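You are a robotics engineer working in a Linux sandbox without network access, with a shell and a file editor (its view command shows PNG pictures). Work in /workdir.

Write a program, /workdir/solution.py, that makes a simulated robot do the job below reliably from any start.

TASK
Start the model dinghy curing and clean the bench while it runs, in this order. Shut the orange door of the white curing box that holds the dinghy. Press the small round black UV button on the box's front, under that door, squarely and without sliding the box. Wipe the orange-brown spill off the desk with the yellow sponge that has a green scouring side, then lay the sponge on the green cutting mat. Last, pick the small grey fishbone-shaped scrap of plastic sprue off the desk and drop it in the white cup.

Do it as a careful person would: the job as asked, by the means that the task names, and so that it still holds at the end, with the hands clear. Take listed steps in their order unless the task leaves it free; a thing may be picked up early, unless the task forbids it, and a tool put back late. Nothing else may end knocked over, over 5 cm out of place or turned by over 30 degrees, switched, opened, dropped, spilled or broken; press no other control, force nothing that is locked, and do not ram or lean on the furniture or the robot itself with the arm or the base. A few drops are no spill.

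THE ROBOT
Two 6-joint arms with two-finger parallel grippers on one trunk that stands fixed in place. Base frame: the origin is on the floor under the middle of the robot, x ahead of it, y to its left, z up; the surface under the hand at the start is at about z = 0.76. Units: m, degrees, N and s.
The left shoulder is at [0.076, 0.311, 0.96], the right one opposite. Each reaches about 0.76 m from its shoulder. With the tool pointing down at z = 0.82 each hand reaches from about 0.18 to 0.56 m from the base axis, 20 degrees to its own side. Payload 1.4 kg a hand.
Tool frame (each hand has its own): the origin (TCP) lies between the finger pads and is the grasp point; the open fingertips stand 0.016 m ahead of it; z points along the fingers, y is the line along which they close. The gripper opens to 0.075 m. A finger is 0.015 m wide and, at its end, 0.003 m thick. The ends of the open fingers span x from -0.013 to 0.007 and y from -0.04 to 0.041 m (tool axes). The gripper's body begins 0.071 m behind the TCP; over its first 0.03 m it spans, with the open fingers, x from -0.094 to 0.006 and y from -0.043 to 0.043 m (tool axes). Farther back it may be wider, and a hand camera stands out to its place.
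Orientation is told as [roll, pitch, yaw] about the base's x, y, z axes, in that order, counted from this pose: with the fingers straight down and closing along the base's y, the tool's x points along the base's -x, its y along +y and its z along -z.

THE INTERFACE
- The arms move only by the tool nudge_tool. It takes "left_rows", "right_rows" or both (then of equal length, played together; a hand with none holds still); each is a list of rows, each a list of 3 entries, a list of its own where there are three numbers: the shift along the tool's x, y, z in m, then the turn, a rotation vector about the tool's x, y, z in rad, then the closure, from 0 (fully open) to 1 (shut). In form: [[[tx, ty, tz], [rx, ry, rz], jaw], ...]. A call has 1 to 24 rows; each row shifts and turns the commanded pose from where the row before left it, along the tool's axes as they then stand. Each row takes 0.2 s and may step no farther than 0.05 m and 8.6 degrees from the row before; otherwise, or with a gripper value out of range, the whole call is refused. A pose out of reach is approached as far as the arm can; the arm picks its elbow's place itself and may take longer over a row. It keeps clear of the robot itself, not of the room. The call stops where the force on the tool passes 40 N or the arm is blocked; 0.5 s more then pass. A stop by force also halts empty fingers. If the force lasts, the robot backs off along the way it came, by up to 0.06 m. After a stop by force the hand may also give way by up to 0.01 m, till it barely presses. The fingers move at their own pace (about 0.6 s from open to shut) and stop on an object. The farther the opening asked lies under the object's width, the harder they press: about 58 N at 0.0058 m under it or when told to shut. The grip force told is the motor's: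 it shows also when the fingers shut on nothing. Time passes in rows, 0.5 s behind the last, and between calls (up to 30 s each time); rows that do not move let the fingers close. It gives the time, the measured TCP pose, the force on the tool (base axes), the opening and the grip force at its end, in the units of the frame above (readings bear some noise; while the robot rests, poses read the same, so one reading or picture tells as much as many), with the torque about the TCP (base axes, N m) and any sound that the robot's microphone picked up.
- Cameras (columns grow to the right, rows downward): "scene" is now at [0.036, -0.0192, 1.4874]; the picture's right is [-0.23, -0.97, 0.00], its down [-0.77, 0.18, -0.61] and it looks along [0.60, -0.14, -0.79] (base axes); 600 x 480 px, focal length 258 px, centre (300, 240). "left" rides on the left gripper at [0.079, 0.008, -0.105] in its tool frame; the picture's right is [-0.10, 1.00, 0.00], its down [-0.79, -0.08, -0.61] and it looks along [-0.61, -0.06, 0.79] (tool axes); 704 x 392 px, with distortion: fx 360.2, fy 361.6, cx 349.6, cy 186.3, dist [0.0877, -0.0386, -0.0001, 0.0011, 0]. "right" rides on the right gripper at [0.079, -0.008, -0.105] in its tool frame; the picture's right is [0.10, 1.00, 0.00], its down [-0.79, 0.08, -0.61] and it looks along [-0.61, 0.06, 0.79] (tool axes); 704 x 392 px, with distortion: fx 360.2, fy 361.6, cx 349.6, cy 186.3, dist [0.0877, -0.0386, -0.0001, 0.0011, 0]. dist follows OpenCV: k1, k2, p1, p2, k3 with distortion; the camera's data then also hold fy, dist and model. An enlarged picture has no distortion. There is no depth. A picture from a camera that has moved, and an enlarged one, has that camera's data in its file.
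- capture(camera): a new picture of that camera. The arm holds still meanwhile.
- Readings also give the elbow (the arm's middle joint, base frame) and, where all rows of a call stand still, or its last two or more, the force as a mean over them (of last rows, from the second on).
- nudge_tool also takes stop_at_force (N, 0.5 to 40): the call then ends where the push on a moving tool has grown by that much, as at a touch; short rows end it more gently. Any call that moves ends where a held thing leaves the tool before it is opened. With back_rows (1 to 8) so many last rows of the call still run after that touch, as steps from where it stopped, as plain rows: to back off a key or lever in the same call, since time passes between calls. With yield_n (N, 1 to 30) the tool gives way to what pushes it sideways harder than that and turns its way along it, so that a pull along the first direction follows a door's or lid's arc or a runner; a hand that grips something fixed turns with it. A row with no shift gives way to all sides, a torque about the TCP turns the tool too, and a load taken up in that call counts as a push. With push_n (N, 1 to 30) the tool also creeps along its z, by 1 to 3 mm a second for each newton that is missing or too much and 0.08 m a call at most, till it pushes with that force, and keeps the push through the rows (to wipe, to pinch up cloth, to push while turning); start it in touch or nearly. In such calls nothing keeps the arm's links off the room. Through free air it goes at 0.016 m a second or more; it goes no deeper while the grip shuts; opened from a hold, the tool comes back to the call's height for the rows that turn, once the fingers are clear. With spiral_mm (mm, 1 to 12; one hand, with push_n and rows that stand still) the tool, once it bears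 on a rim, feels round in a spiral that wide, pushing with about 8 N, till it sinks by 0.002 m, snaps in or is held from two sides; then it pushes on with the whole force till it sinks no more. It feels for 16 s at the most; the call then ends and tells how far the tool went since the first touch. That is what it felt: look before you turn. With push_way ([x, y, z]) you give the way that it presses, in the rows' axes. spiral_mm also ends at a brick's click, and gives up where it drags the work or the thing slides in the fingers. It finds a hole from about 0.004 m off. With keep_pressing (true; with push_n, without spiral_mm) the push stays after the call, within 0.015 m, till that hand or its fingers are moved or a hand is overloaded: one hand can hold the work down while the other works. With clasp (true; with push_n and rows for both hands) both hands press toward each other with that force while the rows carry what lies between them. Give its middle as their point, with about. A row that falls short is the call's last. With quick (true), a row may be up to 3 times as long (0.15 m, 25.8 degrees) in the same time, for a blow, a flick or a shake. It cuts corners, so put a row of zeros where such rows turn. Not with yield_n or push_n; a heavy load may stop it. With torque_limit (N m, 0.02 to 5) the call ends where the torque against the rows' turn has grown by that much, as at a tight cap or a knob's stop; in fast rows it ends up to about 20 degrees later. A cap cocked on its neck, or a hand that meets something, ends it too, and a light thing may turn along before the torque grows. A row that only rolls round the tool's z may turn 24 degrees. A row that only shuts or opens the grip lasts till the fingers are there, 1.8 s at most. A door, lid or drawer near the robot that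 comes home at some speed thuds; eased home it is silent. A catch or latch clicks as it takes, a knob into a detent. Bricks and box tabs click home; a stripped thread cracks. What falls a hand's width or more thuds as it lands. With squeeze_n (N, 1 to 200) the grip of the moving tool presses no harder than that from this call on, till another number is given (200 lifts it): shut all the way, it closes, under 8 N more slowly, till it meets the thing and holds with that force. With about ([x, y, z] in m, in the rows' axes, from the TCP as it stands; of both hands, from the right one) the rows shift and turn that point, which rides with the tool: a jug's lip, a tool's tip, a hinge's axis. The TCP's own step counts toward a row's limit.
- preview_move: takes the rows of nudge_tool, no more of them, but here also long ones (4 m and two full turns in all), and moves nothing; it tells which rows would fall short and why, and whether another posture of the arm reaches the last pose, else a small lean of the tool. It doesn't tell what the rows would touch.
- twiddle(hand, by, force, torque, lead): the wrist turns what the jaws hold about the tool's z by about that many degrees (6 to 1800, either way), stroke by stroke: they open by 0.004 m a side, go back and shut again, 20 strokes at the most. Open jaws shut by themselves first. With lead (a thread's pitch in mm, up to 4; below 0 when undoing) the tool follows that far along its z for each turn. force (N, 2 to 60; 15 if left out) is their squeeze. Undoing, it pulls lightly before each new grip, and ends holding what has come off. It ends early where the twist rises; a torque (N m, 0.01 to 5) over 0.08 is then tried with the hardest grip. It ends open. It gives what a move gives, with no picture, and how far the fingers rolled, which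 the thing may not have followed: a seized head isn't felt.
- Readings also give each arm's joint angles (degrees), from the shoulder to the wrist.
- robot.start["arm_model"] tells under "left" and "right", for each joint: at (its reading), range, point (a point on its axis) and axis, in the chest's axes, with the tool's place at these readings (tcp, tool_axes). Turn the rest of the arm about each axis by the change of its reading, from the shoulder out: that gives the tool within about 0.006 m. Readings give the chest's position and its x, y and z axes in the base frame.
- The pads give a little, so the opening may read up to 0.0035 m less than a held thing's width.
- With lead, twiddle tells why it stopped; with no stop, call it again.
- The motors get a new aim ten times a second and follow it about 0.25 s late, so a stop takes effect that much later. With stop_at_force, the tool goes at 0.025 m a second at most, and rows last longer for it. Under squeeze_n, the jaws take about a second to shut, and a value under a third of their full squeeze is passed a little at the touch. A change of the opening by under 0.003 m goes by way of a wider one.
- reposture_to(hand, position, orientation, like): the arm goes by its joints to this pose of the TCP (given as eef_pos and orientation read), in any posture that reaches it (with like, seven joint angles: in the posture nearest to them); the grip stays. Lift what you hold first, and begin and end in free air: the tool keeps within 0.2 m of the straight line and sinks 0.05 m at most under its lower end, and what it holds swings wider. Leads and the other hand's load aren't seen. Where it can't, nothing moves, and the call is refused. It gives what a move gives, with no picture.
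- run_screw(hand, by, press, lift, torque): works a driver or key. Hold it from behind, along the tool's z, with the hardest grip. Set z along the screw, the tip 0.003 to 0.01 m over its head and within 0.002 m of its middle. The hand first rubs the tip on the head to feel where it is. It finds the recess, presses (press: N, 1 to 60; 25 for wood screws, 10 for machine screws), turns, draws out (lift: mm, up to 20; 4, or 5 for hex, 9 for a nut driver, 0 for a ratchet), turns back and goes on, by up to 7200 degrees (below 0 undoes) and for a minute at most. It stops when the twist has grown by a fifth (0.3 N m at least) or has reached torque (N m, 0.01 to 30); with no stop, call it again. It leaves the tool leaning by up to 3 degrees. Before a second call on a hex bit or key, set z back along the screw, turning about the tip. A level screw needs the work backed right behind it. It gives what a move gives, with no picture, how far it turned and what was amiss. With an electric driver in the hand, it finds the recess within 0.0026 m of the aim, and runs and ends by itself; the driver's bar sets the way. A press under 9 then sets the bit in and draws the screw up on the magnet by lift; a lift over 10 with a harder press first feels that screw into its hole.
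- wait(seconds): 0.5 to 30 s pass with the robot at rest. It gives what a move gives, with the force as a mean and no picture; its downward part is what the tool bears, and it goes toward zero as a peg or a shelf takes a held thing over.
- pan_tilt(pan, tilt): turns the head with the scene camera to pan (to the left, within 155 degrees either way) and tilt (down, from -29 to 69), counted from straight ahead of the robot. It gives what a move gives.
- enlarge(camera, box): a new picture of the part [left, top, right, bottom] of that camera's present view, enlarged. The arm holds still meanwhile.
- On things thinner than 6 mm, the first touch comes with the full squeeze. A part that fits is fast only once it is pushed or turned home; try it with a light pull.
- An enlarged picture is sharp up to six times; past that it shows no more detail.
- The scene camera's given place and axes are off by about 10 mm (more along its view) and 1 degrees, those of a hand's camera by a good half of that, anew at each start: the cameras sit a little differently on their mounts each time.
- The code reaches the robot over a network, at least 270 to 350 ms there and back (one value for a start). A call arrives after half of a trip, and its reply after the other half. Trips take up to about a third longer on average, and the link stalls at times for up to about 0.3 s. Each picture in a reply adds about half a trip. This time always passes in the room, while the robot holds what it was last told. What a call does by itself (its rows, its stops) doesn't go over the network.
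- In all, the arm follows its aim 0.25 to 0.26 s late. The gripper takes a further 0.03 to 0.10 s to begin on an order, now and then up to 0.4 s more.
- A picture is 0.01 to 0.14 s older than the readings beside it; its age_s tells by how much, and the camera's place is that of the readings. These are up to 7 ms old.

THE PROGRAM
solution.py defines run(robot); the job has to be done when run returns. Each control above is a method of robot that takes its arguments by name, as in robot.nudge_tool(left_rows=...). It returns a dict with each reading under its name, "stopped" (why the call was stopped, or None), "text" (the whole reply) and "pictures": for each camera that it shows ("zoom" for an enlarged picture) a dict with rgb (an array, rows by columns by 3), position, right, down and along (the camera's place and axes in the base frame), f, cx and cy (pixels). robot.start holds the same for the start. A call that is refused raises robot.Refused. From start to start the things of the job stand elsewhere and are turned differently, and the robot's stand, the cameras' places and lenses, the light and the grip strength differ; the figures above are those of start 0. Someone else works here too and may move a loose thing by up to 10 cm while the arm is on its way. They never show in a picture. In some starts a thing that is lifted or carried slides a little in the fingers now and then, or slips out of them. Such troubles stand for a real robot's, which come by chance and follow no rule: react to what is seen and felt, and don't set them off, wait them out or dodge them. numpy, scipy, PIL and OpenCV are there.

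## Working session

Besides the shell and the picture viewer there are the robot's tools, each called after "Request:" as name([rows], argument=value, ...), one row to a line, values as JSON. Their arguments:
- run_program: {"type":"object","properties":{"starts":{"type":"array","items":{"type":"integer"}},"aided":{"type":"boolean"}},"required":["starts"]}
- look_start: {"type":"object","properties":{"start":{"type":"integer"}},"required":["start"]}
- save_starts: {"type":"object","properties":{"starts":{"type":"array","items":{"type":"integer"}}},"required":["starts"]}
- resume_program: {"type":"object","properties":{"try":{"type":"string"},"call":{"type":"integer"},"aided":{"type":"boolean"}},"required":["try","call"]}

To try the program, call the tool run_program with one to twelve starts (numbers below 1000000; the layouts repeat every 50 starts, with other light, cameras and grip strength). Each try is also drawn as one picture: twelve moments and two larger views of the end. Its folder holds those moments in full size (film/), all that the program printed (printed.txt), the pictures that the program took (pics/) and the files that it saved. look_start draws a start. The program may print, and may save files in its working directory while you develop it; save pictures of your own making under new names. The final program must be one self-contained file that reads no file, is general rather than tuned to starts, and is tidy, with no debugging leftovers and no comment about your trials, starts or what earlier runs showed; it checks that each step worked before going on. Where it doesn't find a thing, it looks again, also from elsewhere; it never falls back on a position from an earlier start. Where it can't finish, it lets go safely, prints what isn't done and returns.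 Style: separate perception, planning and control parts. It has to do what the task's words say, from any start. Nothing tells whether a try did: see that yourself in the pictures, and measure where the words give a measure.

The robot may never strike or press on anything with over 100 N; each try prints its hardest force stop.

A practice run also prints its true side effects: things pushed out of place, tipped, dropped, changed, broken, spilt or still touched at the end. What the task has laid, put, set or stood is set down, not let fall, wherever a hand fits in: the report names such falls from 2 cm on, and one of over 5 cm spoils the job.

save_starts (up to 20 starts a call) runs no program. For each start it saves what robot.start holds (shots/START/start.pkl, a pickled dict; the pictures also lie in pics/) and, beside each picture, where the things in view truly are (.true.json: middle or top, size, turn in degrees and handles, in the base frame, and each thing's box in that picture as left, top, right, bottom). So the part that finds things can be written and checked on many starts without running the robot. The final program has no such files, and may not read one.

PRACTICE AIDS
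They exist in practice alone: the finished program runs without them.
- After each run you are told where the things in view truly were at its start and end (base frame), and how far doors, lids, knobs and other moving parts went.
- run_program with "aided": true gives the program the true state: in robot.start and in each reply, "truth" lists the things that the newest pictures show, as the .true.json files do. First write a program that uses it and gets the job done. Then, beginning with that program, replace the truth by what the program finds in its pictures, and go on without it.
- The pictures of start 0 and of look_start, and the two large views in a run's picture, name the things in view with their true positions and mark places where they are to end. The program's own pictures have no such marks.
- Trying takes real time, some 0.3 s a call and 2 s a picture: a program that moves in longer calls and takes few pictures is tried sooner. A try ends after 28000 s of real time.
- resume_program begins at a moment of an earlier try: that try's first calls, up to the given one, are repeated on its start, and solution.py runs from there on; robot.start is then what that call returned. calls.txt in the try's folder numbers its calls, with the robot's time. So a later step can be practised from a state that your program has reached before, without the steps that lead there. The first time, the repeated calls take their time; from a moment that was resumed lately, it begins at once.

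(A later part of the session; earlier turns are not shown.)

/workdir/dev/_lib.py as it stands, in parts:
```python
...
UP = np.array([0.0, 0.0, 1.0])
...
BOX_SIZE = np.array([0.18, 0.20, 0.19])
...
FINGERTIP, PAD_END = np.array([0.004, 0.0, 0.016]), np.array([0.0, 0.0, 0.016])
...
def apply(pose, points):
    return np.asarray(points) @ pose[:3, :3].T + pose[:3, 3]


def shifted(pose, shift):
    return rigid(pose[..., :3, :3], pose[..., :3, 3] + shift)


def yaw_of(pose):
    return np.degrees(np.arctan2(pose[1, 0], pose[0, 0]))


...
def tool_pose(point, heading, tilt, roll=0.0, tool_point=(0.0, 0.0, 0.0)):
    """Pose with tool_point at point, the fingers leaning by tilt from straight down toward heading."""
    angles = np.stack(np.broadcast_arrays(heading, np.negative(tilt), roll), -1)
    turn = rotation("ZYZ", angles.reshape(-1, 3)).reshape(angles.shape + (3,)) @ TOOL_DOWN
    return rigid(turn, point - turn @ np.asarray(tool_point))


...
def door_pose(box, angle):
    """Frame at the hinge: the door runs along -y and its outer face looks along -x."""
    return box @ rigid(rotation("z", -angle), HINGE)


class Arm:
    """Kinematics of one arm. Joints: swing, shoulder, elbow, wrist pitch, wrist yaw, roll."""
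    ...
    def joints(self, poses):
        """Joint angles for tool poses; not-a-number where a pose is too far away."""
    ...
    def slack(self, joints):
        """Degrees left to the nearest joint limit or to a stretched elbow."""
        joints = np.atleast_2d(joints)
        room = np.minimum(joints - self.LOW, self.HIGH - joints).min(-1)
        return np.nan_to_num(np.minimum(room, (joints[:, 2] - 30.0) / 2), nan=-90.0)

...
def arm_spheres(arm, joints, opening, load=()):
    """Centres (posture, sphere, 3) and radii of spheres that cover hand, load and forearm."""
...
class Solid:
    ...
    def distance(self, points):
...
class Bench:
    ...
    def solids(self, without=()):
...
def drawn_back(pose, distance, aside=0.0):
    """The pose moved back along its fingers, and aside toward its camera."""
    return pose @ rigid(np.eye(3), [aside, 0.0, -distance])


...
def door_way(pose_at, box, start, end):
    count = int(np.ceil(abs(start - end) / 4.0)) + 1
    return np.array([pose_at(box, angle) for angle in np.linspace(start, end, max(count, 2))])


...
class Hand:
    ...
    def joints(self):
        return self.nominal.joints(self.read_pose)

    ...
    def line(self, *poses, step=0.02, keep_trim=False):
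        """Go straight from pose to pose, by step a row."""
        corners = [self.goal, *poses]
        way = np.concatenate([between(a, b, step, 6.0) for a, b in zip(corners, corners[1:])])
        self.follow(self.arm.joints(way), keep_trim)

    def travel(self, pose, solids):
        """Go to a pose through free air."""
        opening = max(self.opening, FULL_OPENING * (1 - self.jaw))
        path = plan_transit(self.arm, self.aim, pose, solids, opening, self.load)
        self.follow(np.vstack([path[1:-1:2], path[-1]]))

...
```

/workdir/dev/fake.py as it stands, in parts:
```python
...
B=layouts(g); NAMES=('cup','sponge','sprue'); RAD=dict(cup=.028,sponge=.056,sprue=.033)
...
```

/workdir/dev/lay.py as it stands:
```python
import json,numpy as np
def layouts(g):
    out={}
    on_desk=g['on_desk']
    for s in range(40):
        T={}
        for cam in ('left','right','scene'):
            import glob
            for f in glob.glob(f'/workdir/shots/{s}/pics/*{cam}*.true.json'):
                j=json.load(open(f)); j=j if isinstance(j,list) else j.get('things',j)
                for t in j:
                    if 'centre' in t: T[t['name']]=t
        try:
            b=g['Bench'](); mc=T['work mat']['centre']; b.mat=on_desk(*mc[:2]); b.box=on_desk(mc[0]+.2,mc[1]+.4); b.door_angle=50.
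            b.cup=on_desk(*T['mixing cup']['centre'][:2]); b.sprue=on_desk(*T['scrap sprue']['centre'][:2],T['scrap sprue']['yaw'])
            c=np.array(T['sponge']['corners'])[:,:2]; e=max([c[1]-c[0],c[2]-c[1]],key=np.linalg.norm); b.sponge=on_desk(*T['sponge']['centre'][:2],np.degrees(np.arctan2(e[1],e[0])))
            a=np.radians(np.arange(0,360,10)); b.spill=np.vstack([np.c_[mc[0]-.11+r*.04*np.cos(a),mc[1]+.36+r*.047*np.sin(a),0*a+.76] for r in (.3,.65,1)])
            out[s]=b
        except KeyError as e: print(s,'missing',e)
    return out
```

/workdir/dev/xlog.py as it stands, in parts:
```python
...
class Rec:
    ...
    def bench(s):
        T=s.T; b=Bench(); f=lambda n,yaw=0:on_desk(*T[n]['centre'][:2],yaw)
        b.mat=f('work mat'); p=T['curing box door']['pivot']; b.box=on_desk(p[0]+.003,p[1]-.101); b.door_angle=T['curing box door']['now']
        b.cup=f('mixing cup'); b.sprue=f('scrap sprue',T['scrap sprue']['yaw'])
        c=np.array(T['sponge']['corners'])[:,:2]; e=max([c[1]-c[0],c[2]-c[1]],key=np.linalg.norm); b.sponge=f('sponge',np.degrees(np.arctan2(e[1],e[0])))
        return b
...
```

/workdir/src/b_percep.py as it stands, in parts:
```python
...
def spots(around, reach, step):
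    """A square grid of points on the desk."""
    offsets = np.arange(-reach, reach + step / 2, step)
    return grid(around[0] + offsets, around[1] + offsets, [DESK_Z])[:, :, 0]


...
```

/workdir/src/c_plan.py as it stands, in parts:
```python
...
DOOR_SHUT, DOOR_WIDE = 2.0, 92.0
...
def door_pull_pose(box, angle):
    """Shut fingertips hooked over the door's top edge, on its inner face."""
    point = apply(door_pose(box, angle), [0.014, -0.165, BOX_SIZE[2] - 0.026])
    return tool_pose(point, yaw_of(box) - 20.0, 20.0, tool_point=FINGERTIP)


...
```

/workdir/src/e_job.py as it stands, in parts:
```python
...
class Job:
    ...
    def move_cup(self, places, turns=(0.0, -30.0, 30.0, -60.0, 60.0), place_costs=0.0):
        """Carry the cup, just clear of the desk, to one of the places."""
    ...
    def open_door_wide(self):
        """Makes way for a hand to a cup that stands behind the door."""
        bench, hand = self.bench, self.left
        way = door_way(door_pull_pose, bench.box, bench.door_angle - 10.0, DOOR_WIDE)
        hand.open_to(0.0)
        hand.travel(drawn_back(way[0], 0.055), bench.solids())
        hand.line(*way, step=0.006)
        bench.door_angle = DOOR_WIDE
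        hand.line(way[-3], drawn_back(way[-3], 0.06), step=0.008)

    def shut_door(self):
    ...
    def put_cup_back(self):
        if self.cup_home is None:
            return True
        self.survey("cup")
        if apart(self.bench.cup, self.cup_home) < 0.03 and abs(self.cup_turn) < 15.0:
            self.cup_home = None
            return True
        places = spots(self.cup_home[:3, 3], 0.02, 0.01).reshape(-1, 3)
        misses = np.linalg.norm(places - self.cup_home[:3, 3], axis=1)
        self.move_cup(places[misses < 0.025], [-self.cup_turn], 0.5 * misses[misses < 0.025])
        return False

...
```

```bash
cd /workdir; cat src/d_ctrl.py; cat dev/fake.py
```

```text
# =============================================================================
# Control
# =============================================================================

class Head:
    """Aims the head camera and takes its pictures."""

    def __init__(self, robot):
        self.robot, self.correction, self.frame, self.direction = robot, np.eye(4), None, None

    @property
    def eye(self):
        return self.frame.pose[:3, 3]

    def _view(self, reply, key):
        picture = reply["pictures"][key]
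        return View(picture, camera_pose(picture) @ self.correction)

    def turn(self, pan, tilt):
        if self.direction != (pan, tilt):
            self.robot.pan_tilt(pan=pan, tilt=tilt)
            self.frame, self.direction = self._view(self.robot.capture(camera="scene"), "scene"), (pan, tilt)

    def correct(self, correction):
        self.correction = self.correction @ correction
        self.frame = self.frame.seen_from(self.frame.pose @ correction)

    def close_up(self, point, radius):
        """An enlarged picture that shows about that far to both sides of the point."""
        size = np.array(self.frame.rgb.shape[1::-1])
        depth = (point - self.eye) @ self.frame.pose[:3, 2]
        half = np.array([5, 4]) * np.clip(round(self.frame.focal[0] * radius / depth / 5), 10, 40)
        middle = np.clip(self.frame.project(point), half, size - half).astype(int)
        box = np.r_[middle - half, middle + half].tolist()
        return self._view(self.robot.enlarge(camera="scene", box=box), "zoom")


class Hand:
    """Moves one arm. Poses given to it and told by it are true ones, as far as it is calibrated.

    It keeps two postures: the aim, where the arm is meant to be, and the command, which the robot was
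    given. They differ by a trim that makes up for the soft joints.
    """

    MAX_ROWS = 24

    def __init__(self, robot, name):
        self.robot, self.name = robot, name
        self.nominal = self.arm = Arm(1 if name == "left" else -1)
        self.reply, self.jaw, self.sounds = robot.start, 0.0, ""
        self.mount = self.told_mount = None
        self.aim = self.command = self.joints
        self.command_is_known = True
        self.taken_at, self.load = None, ()

    @property
    def read_pose(self):
        return rigid(rotation("xyz", self.reply[self.name + "_orientation"]) @ TOOL_DOWN,
                     self.reply[self.name + "_eef_pos"])

    @property
    def joints(self):
        return self.nominal.joints(self.read_pose)

    @property
    def pose(self):
        return self.arm.pose(self.joints)

    @property
    def goal(self):
        return self.arm.pose(self.aim)

    @property
    def opening(self):
        return self.reply[self.name + "_finger_gap"]

    @property
    def force(self):
        return np.array(self.reply[self.name + "_force"])

    @property
    def is_shut(self):
        return self.opening < 0.012

    @property
    def is_holding(self):
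        return self.taken_at is not None and not self.is_shut

    def look(self):
        picture = self.robot.capture(camera=self.name)["pictures"][self.name]
        if self.mount is None:
            self.mount = self.told_mount = np.linalg.inv(self.read_pose) @ camera_pose(picture)
        return View(picture, self.pose @ self.mount)

    def _send(self, rows, **options):
        self.reply = self.robot.nudge_tool(**{self.name + "_rows": rows}, **options)
        self.sounds = " ".join(line for line in self.reply["text"].splitlines() if line.startswith("heard"))
        if self.reply["stopped"] or "out of reach" in self.reply["text"]:
            self.aim = self.command = self.joints
            self.command_is_known = False
            raise Trouble("the %s arm was stopped: %s" % (self.name, self.reply["stopped"] or "out of reach"))

    def _command(self, path):
        """Command joint postures, one row each."""
        path = np.clip(path, Arm.LOW + 0.5, Arm.HIGH - 0.5)
        poses = self.nominal.pose(np.vstack([self.command, path]))
        poses = np.concatenate([poses[:1]] + [between(a, b, 0.048, 8.4) for a, b in zip(poses, poses[1:])])
        steps = np.linalg.inv(poses[:-1]) @ poses[1:]
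        turns = Rotation.from_matrix(steps[:, :3, :3]).as_rotvec()
        rows = [[shift.tolist(), turn.tolist(), self.jaw] for shift, turn in zip(steps[:, :3, 3], turns)]
        for first in range(0, len(rows), self.MAX_ROWS):
            self._send(rows[first:first + self.MAX_ROWS])
        self.command = path[-1]

    def follow(self, path, keep_trim=False):
        """Run along joint postures. The trim is kept or faded out."""
        if self.arm.slack(path).min() < -3.0:
            raise Trouble("a pose is out of reach")
        fade = np.ones(len(path)) if keep_trim else np.linspace(1, 0, len(path) + 1)[1:]
        self._command(path + fade[:, None] * (self.command - self.aim))
        self.aim = path[-1]
        if self.taken_at is not None and not self.is_holding:
            raise Trouble("the %s hand has lost what it held" % self.name)

    def line(self, *poses, step=0.02, keep_trim=False):
        """Go straight from pose to pose, by step a row."""
        corners = [self.goal, *poses]
        way = np.concatenate([between(a, b, step, 6.0) for a, b in zip(corners, corners[1:])])
        self.follow(self.arm.joints(way), keep_trim)

    def travel(self, pose, solids):
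        """Go to a pose through free air."""
        opening = max(self.opening, FULL_OPENING * (1 - self.jaw))
        path = plan_transit(self.arm, self.aim, pose, solids, opening, self.load)
        self.follow(np.vstack([path[1:-1:2], path[-1]]))

    def settle(self, tolerance=0.003, tries=2):
        """Trim the command until the soft joints have brought the tool to its goal."""
        for _ in range(tries):
            if np.linalg.norm(self.pose[:3, 3] - self.goal[:3, 3]) > tolerance:
                trim = self.command - self.aim + 0.75 * (self.aim - self.joints)
                self._command(self.aim + np.clip(trim, -4.0, 4.0)[None])

    def press_till_click(self, start, way, reach):
        """Creep from start along a direction until a key clicks, or something resists that is no key."""
        pushes = []
        for depth in np.arange(0.0, reach, 0.0012):
            self.line(shifted(start, depth * way), keep_trim=True)
            pushes.append(-self.force @ way)
            if "click" in self.sounds:
                return self._press_home(way, np.median(pushes) + 4.0)
            if len(pushes) > 3 and pushes[-1] > np.median(pushes) + 5.0:
                return

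    def _press_home(self, way, most_push):
        """Take a key a little beyond its click, but no harder than that."""
        at_click = self.pose[:3, 3]
        for _ in range(3):
            self.line(shifted(self.goal, 0.0006 * way), keep_trim=True)
            if (self.pose[:3, 3] - at_click) @ way > 0.0005 or -self.force @ way > most_push:
                return

    def renew_command(self):
        """After a stop the robot's command is only roughly known: give the aim as an absolute pose."""
        pose = self.nominal.pose(self.aim)
        angles = Rotation.from_matrix(pose[:3, :3] @ TOOL_DOWN).as_euler("xyz", degrees=True)
        self.reply = self.robot.reposture_to(hand=self.name, position=pose[:3, 3].tolist(),
                                             orientation=angles.tolist(), like=self.reply[self.name + "_joint angles"])
        self.command, self.command_is_known = self.aim, True

    def open_to(self, opening):
        self.jaw, self.taken_at, self.load = float(np.clip(1 - opening / FULL_OPENING, 0, 1)), None, ()
        self._send([[[0, 0, 0], [0, 0, 0], self.jaw]] * 2)

    def shut(self, force):
        self.jaw = 1.0
        self._send([[[0, 0, 0], [0, 0, 0], self.jaw]] * 4, squeeze_n=force)

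    def grip(self, name, force, narrowest, widest):
        """Shut the fingers with that force on a thing whose width lies between the two."""
        self.shut(force)
        self.taken_at = self.pose
        if not narrowest < self.opening < widest:
            raise Trouble("the %s was missed" % name)
"""Offline stand-in: perfect arms, true perception, person moves and slips."""
import sys,time,io,contextlib,types,traceback; sys.path.insert(0,'/workdir/dev')
from data import *
from lay import layouts
import warnings; warnings.filterwarnings('ignore')
g=lib('a_head','b_percep','c_plan','d_ctrl','e_job'); globals().update(g); M=sys.modules['lib']
B=layouts(g); NAMES=('cup','sponge','sprue'); RAD=dict(cup=.028,sponge=.056,sprue=.033)
class W: pass
def free(w,name,p,loose=0.0):
    b=w.b; x=p[:3,3]
    if x[0]<b.mat[0,3]-0.17 or x[1]>b.mat[1,3]+0.53: return False
    for n in NAMES:
        if n!=name and getattr(b,n) is not None and apart(p,getattr(b,n))<RAD[n]+RAD[name]+0.008: return False
    for s in b.solids(without=('desk','cup','sponge','stand')):
        if s.distance((x+np.array([[0,0,.02],[0,0,.058 if name=='cup' else .02]]))).min()<RAD[name]+0.012: return False
    if len(b.spill) and np.linalg.norm(b.spill-x,axis=1).min()<RAD[name]*0.6: return False
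    return True
def world(seed):
    rng=np.random.default_rng(seed); w=W(); w.rng=rng; src=B[seed%40]; b=w.b=replace(src,tried_grasps=[])
    c=b.spill.mean(0); pts=spots(c,0.06,SPILL_GRID).reshape(-1,3); b.spill=pts[np.hypot((pts[:,0]-c[0])/.04,(pts[:,1]-c[1])/.047)<1]
    if seed>=1000:
        for n in NAMES: setattr(b,n,None)
        for n in NAMES:
            for _ in range(200):
                o=B[rng.integers(40)]; p=on_desk(*((getattr(o,n)-o.mat+b.mat)[:2,3]+rng.normal(0,.008,2)),rng.uniform(-90,90))
                if free(w,n,p) and all(getattr(b,m) is None or apart(p,getattr(b,m))>0.1 for m in NAMES): break
            setattr(b,n,p)
    w.home=b.cup.copy(); w.mover=rng.choice(['cup','cup','sprue','sponge',None]) if MOVE else None; w.slip=SLIP*(rng.random()<0.5)
    w.pressed=False; w.incup=False; w.held={}; w.notes=[]; w.hits={}; w.t=0
    return w
class Robot:
    class Refused(Exception): pass
    def __init__(s,w):
        s.w=w; s.P=dict(left=tool_pose(np.array([.258,.47,1.01]),0,0),right=tool_pose(np.array([.3,-.144,1.01]),0,0)); s.gap=dict(left=.075,right=.075); s.start=s.reply('')
    def reply(s,text):
        r=dict(stopped=None,text=text)
        for n,P in s.P.items():
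            r[n+'_eef_pos']=P[:3,3].copy(); r[n+'_orientation']=Rotation.from_matrix(P[:3,:3]@TOOL_DOWN).as_euler('xyz',degrees=True); r[n+'_finger_gap']=s.gap[n]; r[n+'_force']=[0,0,0]; r[n+'_joint angles']=[0]*7
        return r
    def reposture_to(s,**k): return s.reply('')
    def nudge_tool(s,squeeze_n=None,**k):
        (key,rows),=k.items(); n=key[:-5]; w=s.w; b=w.b; text=''; arm=Arm(1 if n=='left' else -1); w.t+=1.0+0.2*len(rows); Ps=[]
        for sh,tu,jaw in rows:
            P=s.P[n]=s.P[n]@rigid(Rotation.from_rotvec(tu).as_matrix(),sh); tcp=P[:3,3]; want=.075*(1-jaw); Ps.append(P)
            if n in w.held:
                name,H=w.held[n]; X=P@H
                if want>s.gap[n] or (X[2,3]>DESK_Z+0.005 and w.rng.random()<w.slip):
                    if want<=s.gap[n]: w.notes.append('slip:'+name); w.slip*=.3
                    elif X[2,3]>DESK_Z+0.02 and name!='sprue': w.notes.append('FALL:'+name)
                    del w.held[n]; setattr(b,name,on_desk(*X[:2,3],yaw_of(X)))
                    if name=='sprue' and apart(X,b.cup)<0.02: w.incup=True; b.sprue=None
                elif name=='sponge' and X[2,3]<DESK_Z+0.001 and len(b.spill):
                    b.spill=b.spill[(np.abs(apply(np.linalg.inv(X),b.spill)[:,:2])>SPONGE_SIZE[:2]/2).any(1)]
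            elif squeeze_n:
                for name,width in (('cup',.052),('sponge',.04),('sprue',.025)):
                    X=getattr(b,name)
                    if X is not None and np.linalg.norm((X-P)[:2,3])<(0.035 if name=='sprue' else 0.015) and tcp[2]<DESK_Z+(.045 if name=='sponge' else .06):
                        w.held[n]=(name,np.linalg.inv(P)@X); s.gap[n]=width; setattr(b,name,None); break
            if n not in w.held: s.gap[n]=want
            tip=apply(P,FINGERTIP); loc=apply(np.linalg.inv(door_pose(b.box,b.door_angle)),tip)
            if want<.01 and b.sprue is not None and tip[2]<DESK_Z+.001 and np.linalg.norm((tip-b.sprue[:3,3])[:2])<.01: b.sprue=on_desk(*tip[:2],yaw_of(b.sprue)); w.notes+=['drag']*('drag' not in w.notes)
            if 0<loc[0]<.014 and -0.2<loc[1]<0 and .155<loc[2]<.19 and want<.01:
                b.door_angle+=np.degrees((.014-loc[0])/-loc[1]); w.notes+=['wide']*('wide' not in w.notes)
            elif -0.004<loc[0]<0.02 and -0.2<loc[1]<0 and .05<loc[2]<.155 and want<.01:
                b.door_angle=max(0,b.door_angle-np.degrees((loc[0]+.004)/-loc[1]))
                if b.cup is not None and min(s_.distance(b.cup[:3,3]+[0,0,.058]) for s_ in b.solids() if s_.name=='door')<CUP_RADIUS: w.hits['door>cup']=-1
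            if np.linalg.norm(tip-apply(b.box,BUTTON+[.001,0,0]))<.001 and b.door_angle<2: w.pressed=True; text='heard: click'
            if w.mover and getattr(b,w.mover) is not None and np.linalg.norm(tcp-getattr(b,w.mover)[:3,3])<0.2:
                X=getattr(b,w.mover)
                for _ in range(30):
                    Y=on_desk(*(X[:3,3]+w.rng.uniform(.055,.095)*direction(w.rng.uniform(0,360)))[:2],yaw_of(X)+w.rng.uniform(-20,20))
                    if free(w,w.mover,Y):
                        setattr(b,w.mover,Y); w.notes.append('moved:%s%s'%(w.mover,((Y-b.box)[:2,3]*1e3).round().astype(int)))
                        if w.mover=='cup': w.home=Y if apart(X,w.home)<.03 else w.home
                        break
                w.mover=None
        J=arm.joints(np.array(Ps))
        if arm.slack(J).min()<-0.5: w.hits['reach']=arm.slack(J).min()
        for sol in b.solids(without=('desk',)):
            c,r=arm_spheres(arm,J,s.gap[n]); d=(sol.distance(c)-r)[:,FINGER_SPHERES if sol.name in('box','door','sponge') else 0:].min()
            if d<-0.002 and not (sol.name in('door','handle') and s.gap[n]<.01): w.hits[sol.name]=round(min(w.hits.get(sol.name,0),d*1e3))
        return s.reply(text)
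def patch(w):
    b=w.b
    def finder(name):
        def f(view,around,reach,near=False):
            X=getattr(b,name)
            if X is None or np.abs(X[:2,3]-around[:2]).max()>reach+.004: return None
            return on_desk(*(X[:2,3]+w.rng.normal(0,.0005,2)),0 if name=='cup' else (yaw_of(X)+90)%180-90)
        return f
    for n in NAMES: M.FINDERS[n]=M.NEAR_FINDERS[n]=finder(n)
    M.find_cup=M.trace_cup=finder('cup'); M.find_door_angle=lambda v,box: b.door_angle; M.find_button=lambda v,box: b.box
    M.read_display=lambda v,box: np.array([1.,0]) if not w.pressed else np.array([0,1.]); M.sprue_is_in_cup=lambda v,c: w.incup
    M.find_spill=lambda *a: b.spill.copy()
    M.is_wet=lambda v,p: (np.linalg.norm(p[0][:,None]-b.spill,axis=-1).min(1,initial=1)<1e-4)[None]
    Head.turn=lambda *a: None; Head.close_up=lambda *a: None; Head.eye=np.array([.03,0,1.49]); Hand.look=lambda h: None
    def fix(j): j.bench.mat,j.bench.box,j.home_direction=b.mat,b.box,HEAD_DIRECTIONS[0]
    def cal(j,h):
        for t in (-20.,20.): h.travel(overview_pose(h.arm,b.mat[:3,3],t),j.bench.solids())
        j.arms.append(h.arm)
    Job.map_fixtures=fix; Job.calibrate=cal
MOVE,SLIP=1,0.0
def one(seed):
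    w=world(seed); patch(w); out=io.StringIO(); t0=time.time(); c0=(w.b.cup-w.b.box)[:2,3]
    with contextlib.redirect_stdout(out): run(Robot(w))
    b=w.b; ok=b.door_angle<2 and w.pressed and w.incup and len(b.spill)<5 and b.sponge is not None and np.abs((b.sponge-b.mat)[:2,3]).max()<.1 and b.cup is not None and apart(b.cup,w.home)<.05
    from collections import Counter
    T=Counter(l.replace('Trouble: ','') for l in out.getvalue().splitlines() if l!='All done.')
    return seed,ok,w.notes,w.hits,dict(T),w.t,time.time()-t0,c0,b.box[:2,3]
if __name__=='__main__':
    from multiprocessing import Pool
    MOVE,SLIP=int(sys.argv[2]),float(sys.argv[3]); seeds=eval(sys.argv[1]); R=Pool(2).map(one,list(seeds),chunksize=2)
    for seed,ok,notes,hits,T,t,dt,c0,bx in R:
        if not ok or hits or any(n[0]=='F' for n in notes) or sum(T.values())>len(notes) or len(R)<6: print(seed,'ok' if ok else 'FAIL','box',bx,'cup',(c0*1e3).round(),notes,hits,T)
    print(sum(r[1] for r in R),'of',len(R),'time',np.percentile([r[5] for r in R],[50,100]).round(),'cpu',np.percentile([r[6] for r in R],[50,100]).round())
```

```bash
cd /workdir; cat > dev/f3.py <<'E'
import sys; sys.argv=['x']; sys.path.insert(0,'/workdir/dev')
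from fake import *
arm=Arm(1)
seen=set()
for b in B:
    key=tuple(b.box[:2,3].round(2))
    if key in seen: continue
    seen.add(key)
    pull=door_way(door_pull_pose,b.box,40,92); pull=np.concatenate([[drawn_back(pull[0],.055)],pull,[drawn_back(pull[-3],.06)]])
    push=door_way(door_push_pose,b.box,106,13); push=np.concatenate([[drawn_back(push[0],.02)],push])
    print(key,round(yaw_of(b.box),1),'pull',arm.slack(arm.joints(pull)).round().astype(int),'push',arm.slack(arm.joints(push)).round().astype(int)[::3])
E
python3 dev/f3.py
```

```text
Traceback (most recent call last):
  File "/workdir/dev/f3.py", line 6, in <module>
    key=tuple(b.box[:2,3].round(2))
              ^^^^^
AttributeError: 'int' object has no attribute 'box'
```

```bash
cd /workdir; sed -i 's/for b in B:/for b in B.values():/' dev/f3.py; python3 dev/f3.py
```

```text
(np.float64(0.7), np.float64(0.12)) 0.0 pull [-90 -90 -90 -90 -90 -90 -90   1   5   8  11  12  14  15  16  10] push [35 37 38 38 37 35 32 28 22]
(np.float64(0.7), np.float64(0.22)) 0.0 pull [-90 -90 -90 -90  -1   4   8  10  12  14  15  16  16  17  17  13] push [30 32 36 37 38 37 34 31 27]
(np.float64(0.65), np.float64(0.17)) 0.0 pull [-5  3  8 11 14 16 18 20 22 23 24 25 26 26 27 22] push [40 42 44 45 45 43 41 38 34]
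(np.float64(0.6), np.float64(0.12)) 0.0 pull [ 9 13 16 18 21 23 24 26 28 29 30 31 32 33 33 27] push [48 46 43 43 45 48 45 42 38]
(np.float64(0.65), np.float64(0.12)) 0.0 pull [-90 -90  -2   5   9  12  15  17  19  21  22  23  24  25  26  21] push [42 43 45 45 44 42 39 35 31]
(np.float64(0.6), np.float64(0.17)) 0.0 pull [15 18 20 22 24 26 27 29 30 31 32 33 33 34 34 27] push [43 48 45 43 44 46 47 44 41]
(np.float64(0.65), np.float64(0.22)) 0.0 pull [ 4  8 12 15 17 19 21 22 23 24 25 26 26 26 27 23] push [36 39 42 44 44 43 42 39 35]
(np.float64(0.6), np.float64(0.22)) 0.0 pull [18 21 23 25 26 28 29 30 31 32 33 33 34 34 34 27] push [39 43 48 46 45 46 48 45 42]
(np.float64(0.7), np.float64(0.17)) 0.0 pull [-90 -90 -90 -90 -90  -2   4   7  10  12  14  15  16  16  17  12] push [33 35 37 38 38 36 34 30 25]
```

```bash
cd /workdir; cat > dev/f3.py <<'E'
import sys; sys.argv=['x']; sys.path.insert(0,'/workdir/dev')
from fake import *
arm=Arm(1)
boxes={tuple(b.box[:2,3].round(2)):b for b in B.values()}
for h0,k,tilt,along in itertools.product((-20,0,20,40),(0,0.5,1.0),(20,30,38,45),(0.165,)):
    def pp(box,a): return tool_pose(apply(door_pose(box,a),[0.014,-along,BOX_SIZE[2]-0.024]),yaw_of(box)+h0-k*(a-40),tilt,tool_point=FINGERTIP)
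    S=[];G=[];G2=[]
    for key,b in boxes.items():
        pull=door_way(pp,b.box,40,92); al=np.concatenate([[shifted(pull[0],.05*UP)],[drawn_back(pull[0],.055)],pull,[drawn_back(pull[-3],.06)]])
        S.append(arm.slack(arm.joints(al[1:])).min())
    b=boxes[(0.6,0.22)]
    gaps=[]
    for a in (50,70,92):
        c,r=arm_spheres(arm,arm.joints(pp(b.box,a)[None]),0.0)
        bb=replace(b,door_angle=a)
        gaps.append([round(1e3*(s.distance(c)-r).min()) for s in bb.solids() if s.name in('box','door','handle')])
    print(h0,k,tilt,'slack',round(min(S)),gaps)
E
python3 dev/f3.py
```

```text
-20 0 20 slack -90 [[93, 1, 14], [116, 1, 14], [128, 0, 13]]
-20 0 30 slack -90 [[110, -2, 14], [135, -2, 13], [147, -1, 13]]
-20 0 38 slack 12 [[117, -3, 13], [149, -3, 13], [162, -3, 12]]
-20 0 45 slack 21 [[118, -5, 13], [151, -5, 12], [166, -5, 12]]
-20 0.5 20 slack -90 [[93, 2, 14], [118, 1, 14], [134, 1, 14]]
-20 0.5 30 slack -90 [[110, -2, 14], [135, -2, 13], [149, -2, 13]]
-20 0.5 38 slack 12 [[117, -3, 13], [147, -3, 13], [160, -3, 13]]
-20 0.5 45 slack 21 [[117, -5, 13], [150, -5, 12], [164, -5, 12]]
-20 1.0 20 slack -90 [[94, 2, 14], [123, 2, 14], [142, 2, 14]]
-20 1.0 30 slack -90 [[110, -2, 14], [137, -2, 14], [149, -2, 14]]
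-20 1.0 38 slack 12 [[116, -3, 13], [145, -3, 13], [152, -3, 13]]
-20 1.0 45 slack 15 [[117, -5, 12], [148, -5, 12], [154, -5, 12]]
0 0 20 slack -90 [[94, 1, 14], [118, 0, 13], [130, 0, 13]]
0 0 30 slack -90 [[112, -2, 13], [137, -1, 13], [150, 0, 13]]
0 0 38 slack 9 [[118, -3, 13], [151, -3, 12], [165, -1, 12]]
0 0 45 slack 18 [[119, -5, 12], [151, -5, 12], [167, -2, 12]]
0 0.5 20 slack -90 [[93, 1, 14], [116, 1, 14], [129, 0, 13]]
0 0.5 30 slack -90 [[111, -2, 13], [135, -2, 13], [147, -1, 13]]
0 0.5 38 slack 9 [[118, -3, 13], [150, -3, 12], [161, -3, 12]]
0 0.5 45 slack 18 [[118, -5, 12], [151, -5, 12], [165, -5, 12]]
0 1.0 20 slack -90 [[93, 1, 14], [117, 1, 14], [135, 1, 14]]
0 1.0 30 slack -90 [[111, -2, 13], [135, -2, 13], [150, -2, 13]]
0 1.0 38 slack 9 [[118, -3, 13], [148, -3, 13], [160, -3, 13]]
0 1.0 45 slack 18 [[118, -5, 12], [150, -5, 12], [163, -5, 12]]
20 0 20 slack -90 [[93, 0, 13], [116, 0, 13], [128, 1, 13]]
20 0 30 slack -90 [[110, -1, 13], [135, 0, 13], [147, 2, 13]]
20 0 38 slack -90 [[117, -3, 12], [149, -1, 12], [162, 2, 13]]
20 0 45 slack 9 [[118, -5, 12], [151, -2, 12], [166, 3, 13]]
20 0.5 20 slack -90 [[93, 0, 13], [117, 0, 13], [129, 0, 13]]
20 0.5 30 slack -90 [[110, -1, 13], [136, -1, 13], [149, 0, 13]]
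20 0.5 38 slack -90 [[117, -3, 12], [151, -3, 12], [164, -2, 12]]
20 0.5 45 slack 9 [[118, -5, 12], [151, -4, 12], [166, -3, 12]]
20 1.0 20 slack -90 [[93, 0, 13], [116, 0, 13], [130, 0, 13]]
20 1.0 30 slack -90 [[111, -2, 13], [136, -2, 13], [147, -2, 13]]
20 1.0 38 slack -90 [[118, -3, 12], [150, -3, 12], [160, -3, 12]]
20 1.0 45 slack 9 [[118, -5, 12], [151, -5, 12], [165, -5, 12]]
40 0 20 slack -90 [[95, 0, 13], [120, 1, 13], [132, 2, 13]]
40 0 30 slack -90 [[111, 0, 13], [135, 2, 13], [148, 4, 13]]
40 0 38 slack -90 [[115, -1, 12], [147, 2, 13], [160, 5, 13]]
40 0 45 slack -90 [[117, -2, 12], [150, 2, 13], [165, 7, 13]]
40 0.5 20 slack -90 [[94, 0, 13], [117, 1, 13], [128, 1, 13]]
40 0.5 30 slack -90 [[110, 0, 13], [135, 0, 13], [148, 1, 13]]
40 0.5 38 slack -90 [[116, -2, 12], [148, 0, 12], [162, 1, 13]]
40 0.5 45 slack -90 [[117, -3, 12], [150, -1, 12], [166, 1, 12]]
40 1.0 20 slack -90 [[94, 0, 13], [116, 0, 13], [128, 0, 13]]
40 1.0 30 slack -90 [[110, -1, 13], [136, -1, 13], [148, -1, 13]]
40 1.0 38 slack -90 [[116, -2, 12], [150, -2, 12], [163, -2, 12]]
40 1.0 45 slack -90 [[117, -4, 12], [151, -4, 12], [166, -4, 12]]
```

```bash
cd /workdir; python3 - <<'E'
import re
p='src/c_plan.py'; s=open(p).read()
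s=s.replace('''[0.014, -0.165, BOX_SIZE[2] - 0.026])
    return tool_pose(point, yaw_of(box) - 20.0, 20.0, tool_point=FINGERTIP)''','''[0.02, -0.165, BOX_SIZE[2] - 0.026])
    return tool_pose(point, yaw_of(box) - 20.0, 40.0, tool_point=FINGERTIP)''')
open(p,'w').write(s)
p='src/e_job.py'; s=open(p).read()
s=s.replace('''        hand.travel(drawn_back(way[0], 0.055), bench.solids())
        hand.line(*way, step=0.006)
        bench.door_angle = DOOR_WIDE
        hand.line(way[-3], drawn_back(way[-3], 0.06), step=0.008)
''','''        hand.travel(shifted(way[0], 0.05 * UP), bench.solids())
        hand.line(*way, step=0.006)
        bench.door_angle = DOOR_WIDE
        hand.line(way[-3], shifted(way[-3], 0.06 * UP), step=0.008)
''')
open(p,'w').write(s)
p='dev/fake.py'; s=open(p).read()
s=s.replace("if 0<loc[0]<.014 and","if 0<loc[0]<.02 and").replace("(.014-loc[0])","(.02-loc[0])")
open(p,'w').write(s)
E
export OMP_NUM_THREADS=1 OPENBLAS_NUM_THREADS=1; python3 dev/fake.py '[1058,1059,48,101]' 1 0
```

```text
1058 ok box [0.65 0.22] cup [-52. -84.] ['moved:cup[-64  -8]', 'wide'] {} {'the cup is not where it was': 1}
1059 FAIL box [0.65 0.17] cup [-50. -78.] ['moved:cup[-41   2]', 'wide'] {} {'the cup is not where it was': 1, 'there is no room to move the cup': 2, 'Not done: put the cup back': 1}
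48 FAIL box [0.7  0.22] cup [-83. -96.] ['moved:cup[-62 -13]', 'wide'] {} {'the cup is not where it was': 1, 'there is no room to move the cup': 2, 'Not done: put the cup back': 1}
101 ok box [0.7  0.17] cup [ -86. -122.] ['moved:cup[-71 -29]', 'wide'] {} {'the cup is not where it was': 1}
2 of 4 time [272. 288.] cpu [3. 4.]
```

```bash
cd /workdir; python3 - <<'E'
p='src/e_job.py'; s=open(p).read()
s=s.replace('''self.cup_home) < 0.03 and''','''self.cup_home) < 0.04 and''')
s=s.replace('''        places = spots(self.cup_home[:3, 3], 0.02, 0.01).reshape(-1, 3)
        misses = np.linalg.norm(places - self.cup_home[:3, 3], axis=1)
        self.move_cup(places[misses < 0.025], [-self.cup_turn], 0.5 * misses[misses < 0.025])
''','''        places = spots(self.cup_home[:3, 3], 0.03, 0.01).reshape(-1, 3)
        misses = np.linalg.norm(places - self.cup_home[:3, 3], axis=1)
        self.move_cup(places[misses < 0.033], [-self.cup_turn], 0.5 * misses[misses < 0.033])
''')
open(p,'w').write(s)
E
grep -n "def spots" -A8 src/b_percep.py
export OMP_NUM_THREADS=1 OPENBLAS_NUM_THREADS=1; python3 dev/fake.py '[1058,1059,48,101]' 1 0
```

```text
149:def spots(around, reach, step):
150-    """A square grid of points on the desk."""
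151-    offsets = np.arange(-reach, reach + step / 2, step)
152-    return grid(around[0] + offsets, around[1] + offsets, [DESK_Z])[:, :, 0]
153-
154-
155-def turned_places(points, yaws):
156-    return np.c_[np.repeat(points, len(yaws), 0), np.tile(yaws, len(points))]
157-
1058 ok box [0.65 0.22] cup [-52. -84.] ['moved:cup[-64  -8]', 'wide'] {} {'the cup is not where it was': 1}
1059 FAIL box [0.65 0.17] cup [-50. -78.] ['moved:cup[-41   2]', 'wide'] {} {'the cup is not where it was': 1, 'there is no room to move the cup': 2, 'Not done: put the cup back': 1}
48 FAIL box [0.7  0.22] cup [-83. -96.] ['moved:cup[-62 -13]', 'wide'] {} {'the cup is not where it was': 1, 'there is no room to move the cup': 2, 'Not done: put the cup back': 1}
101 ok box [0.7  0.17] cup [ -86. -122.] ['moved:cup[-71 -29]', 'wide'] {} {'the cup is not where it was': 1}
2 of 4 time [271. 288.] cpu [3. 4.]
```

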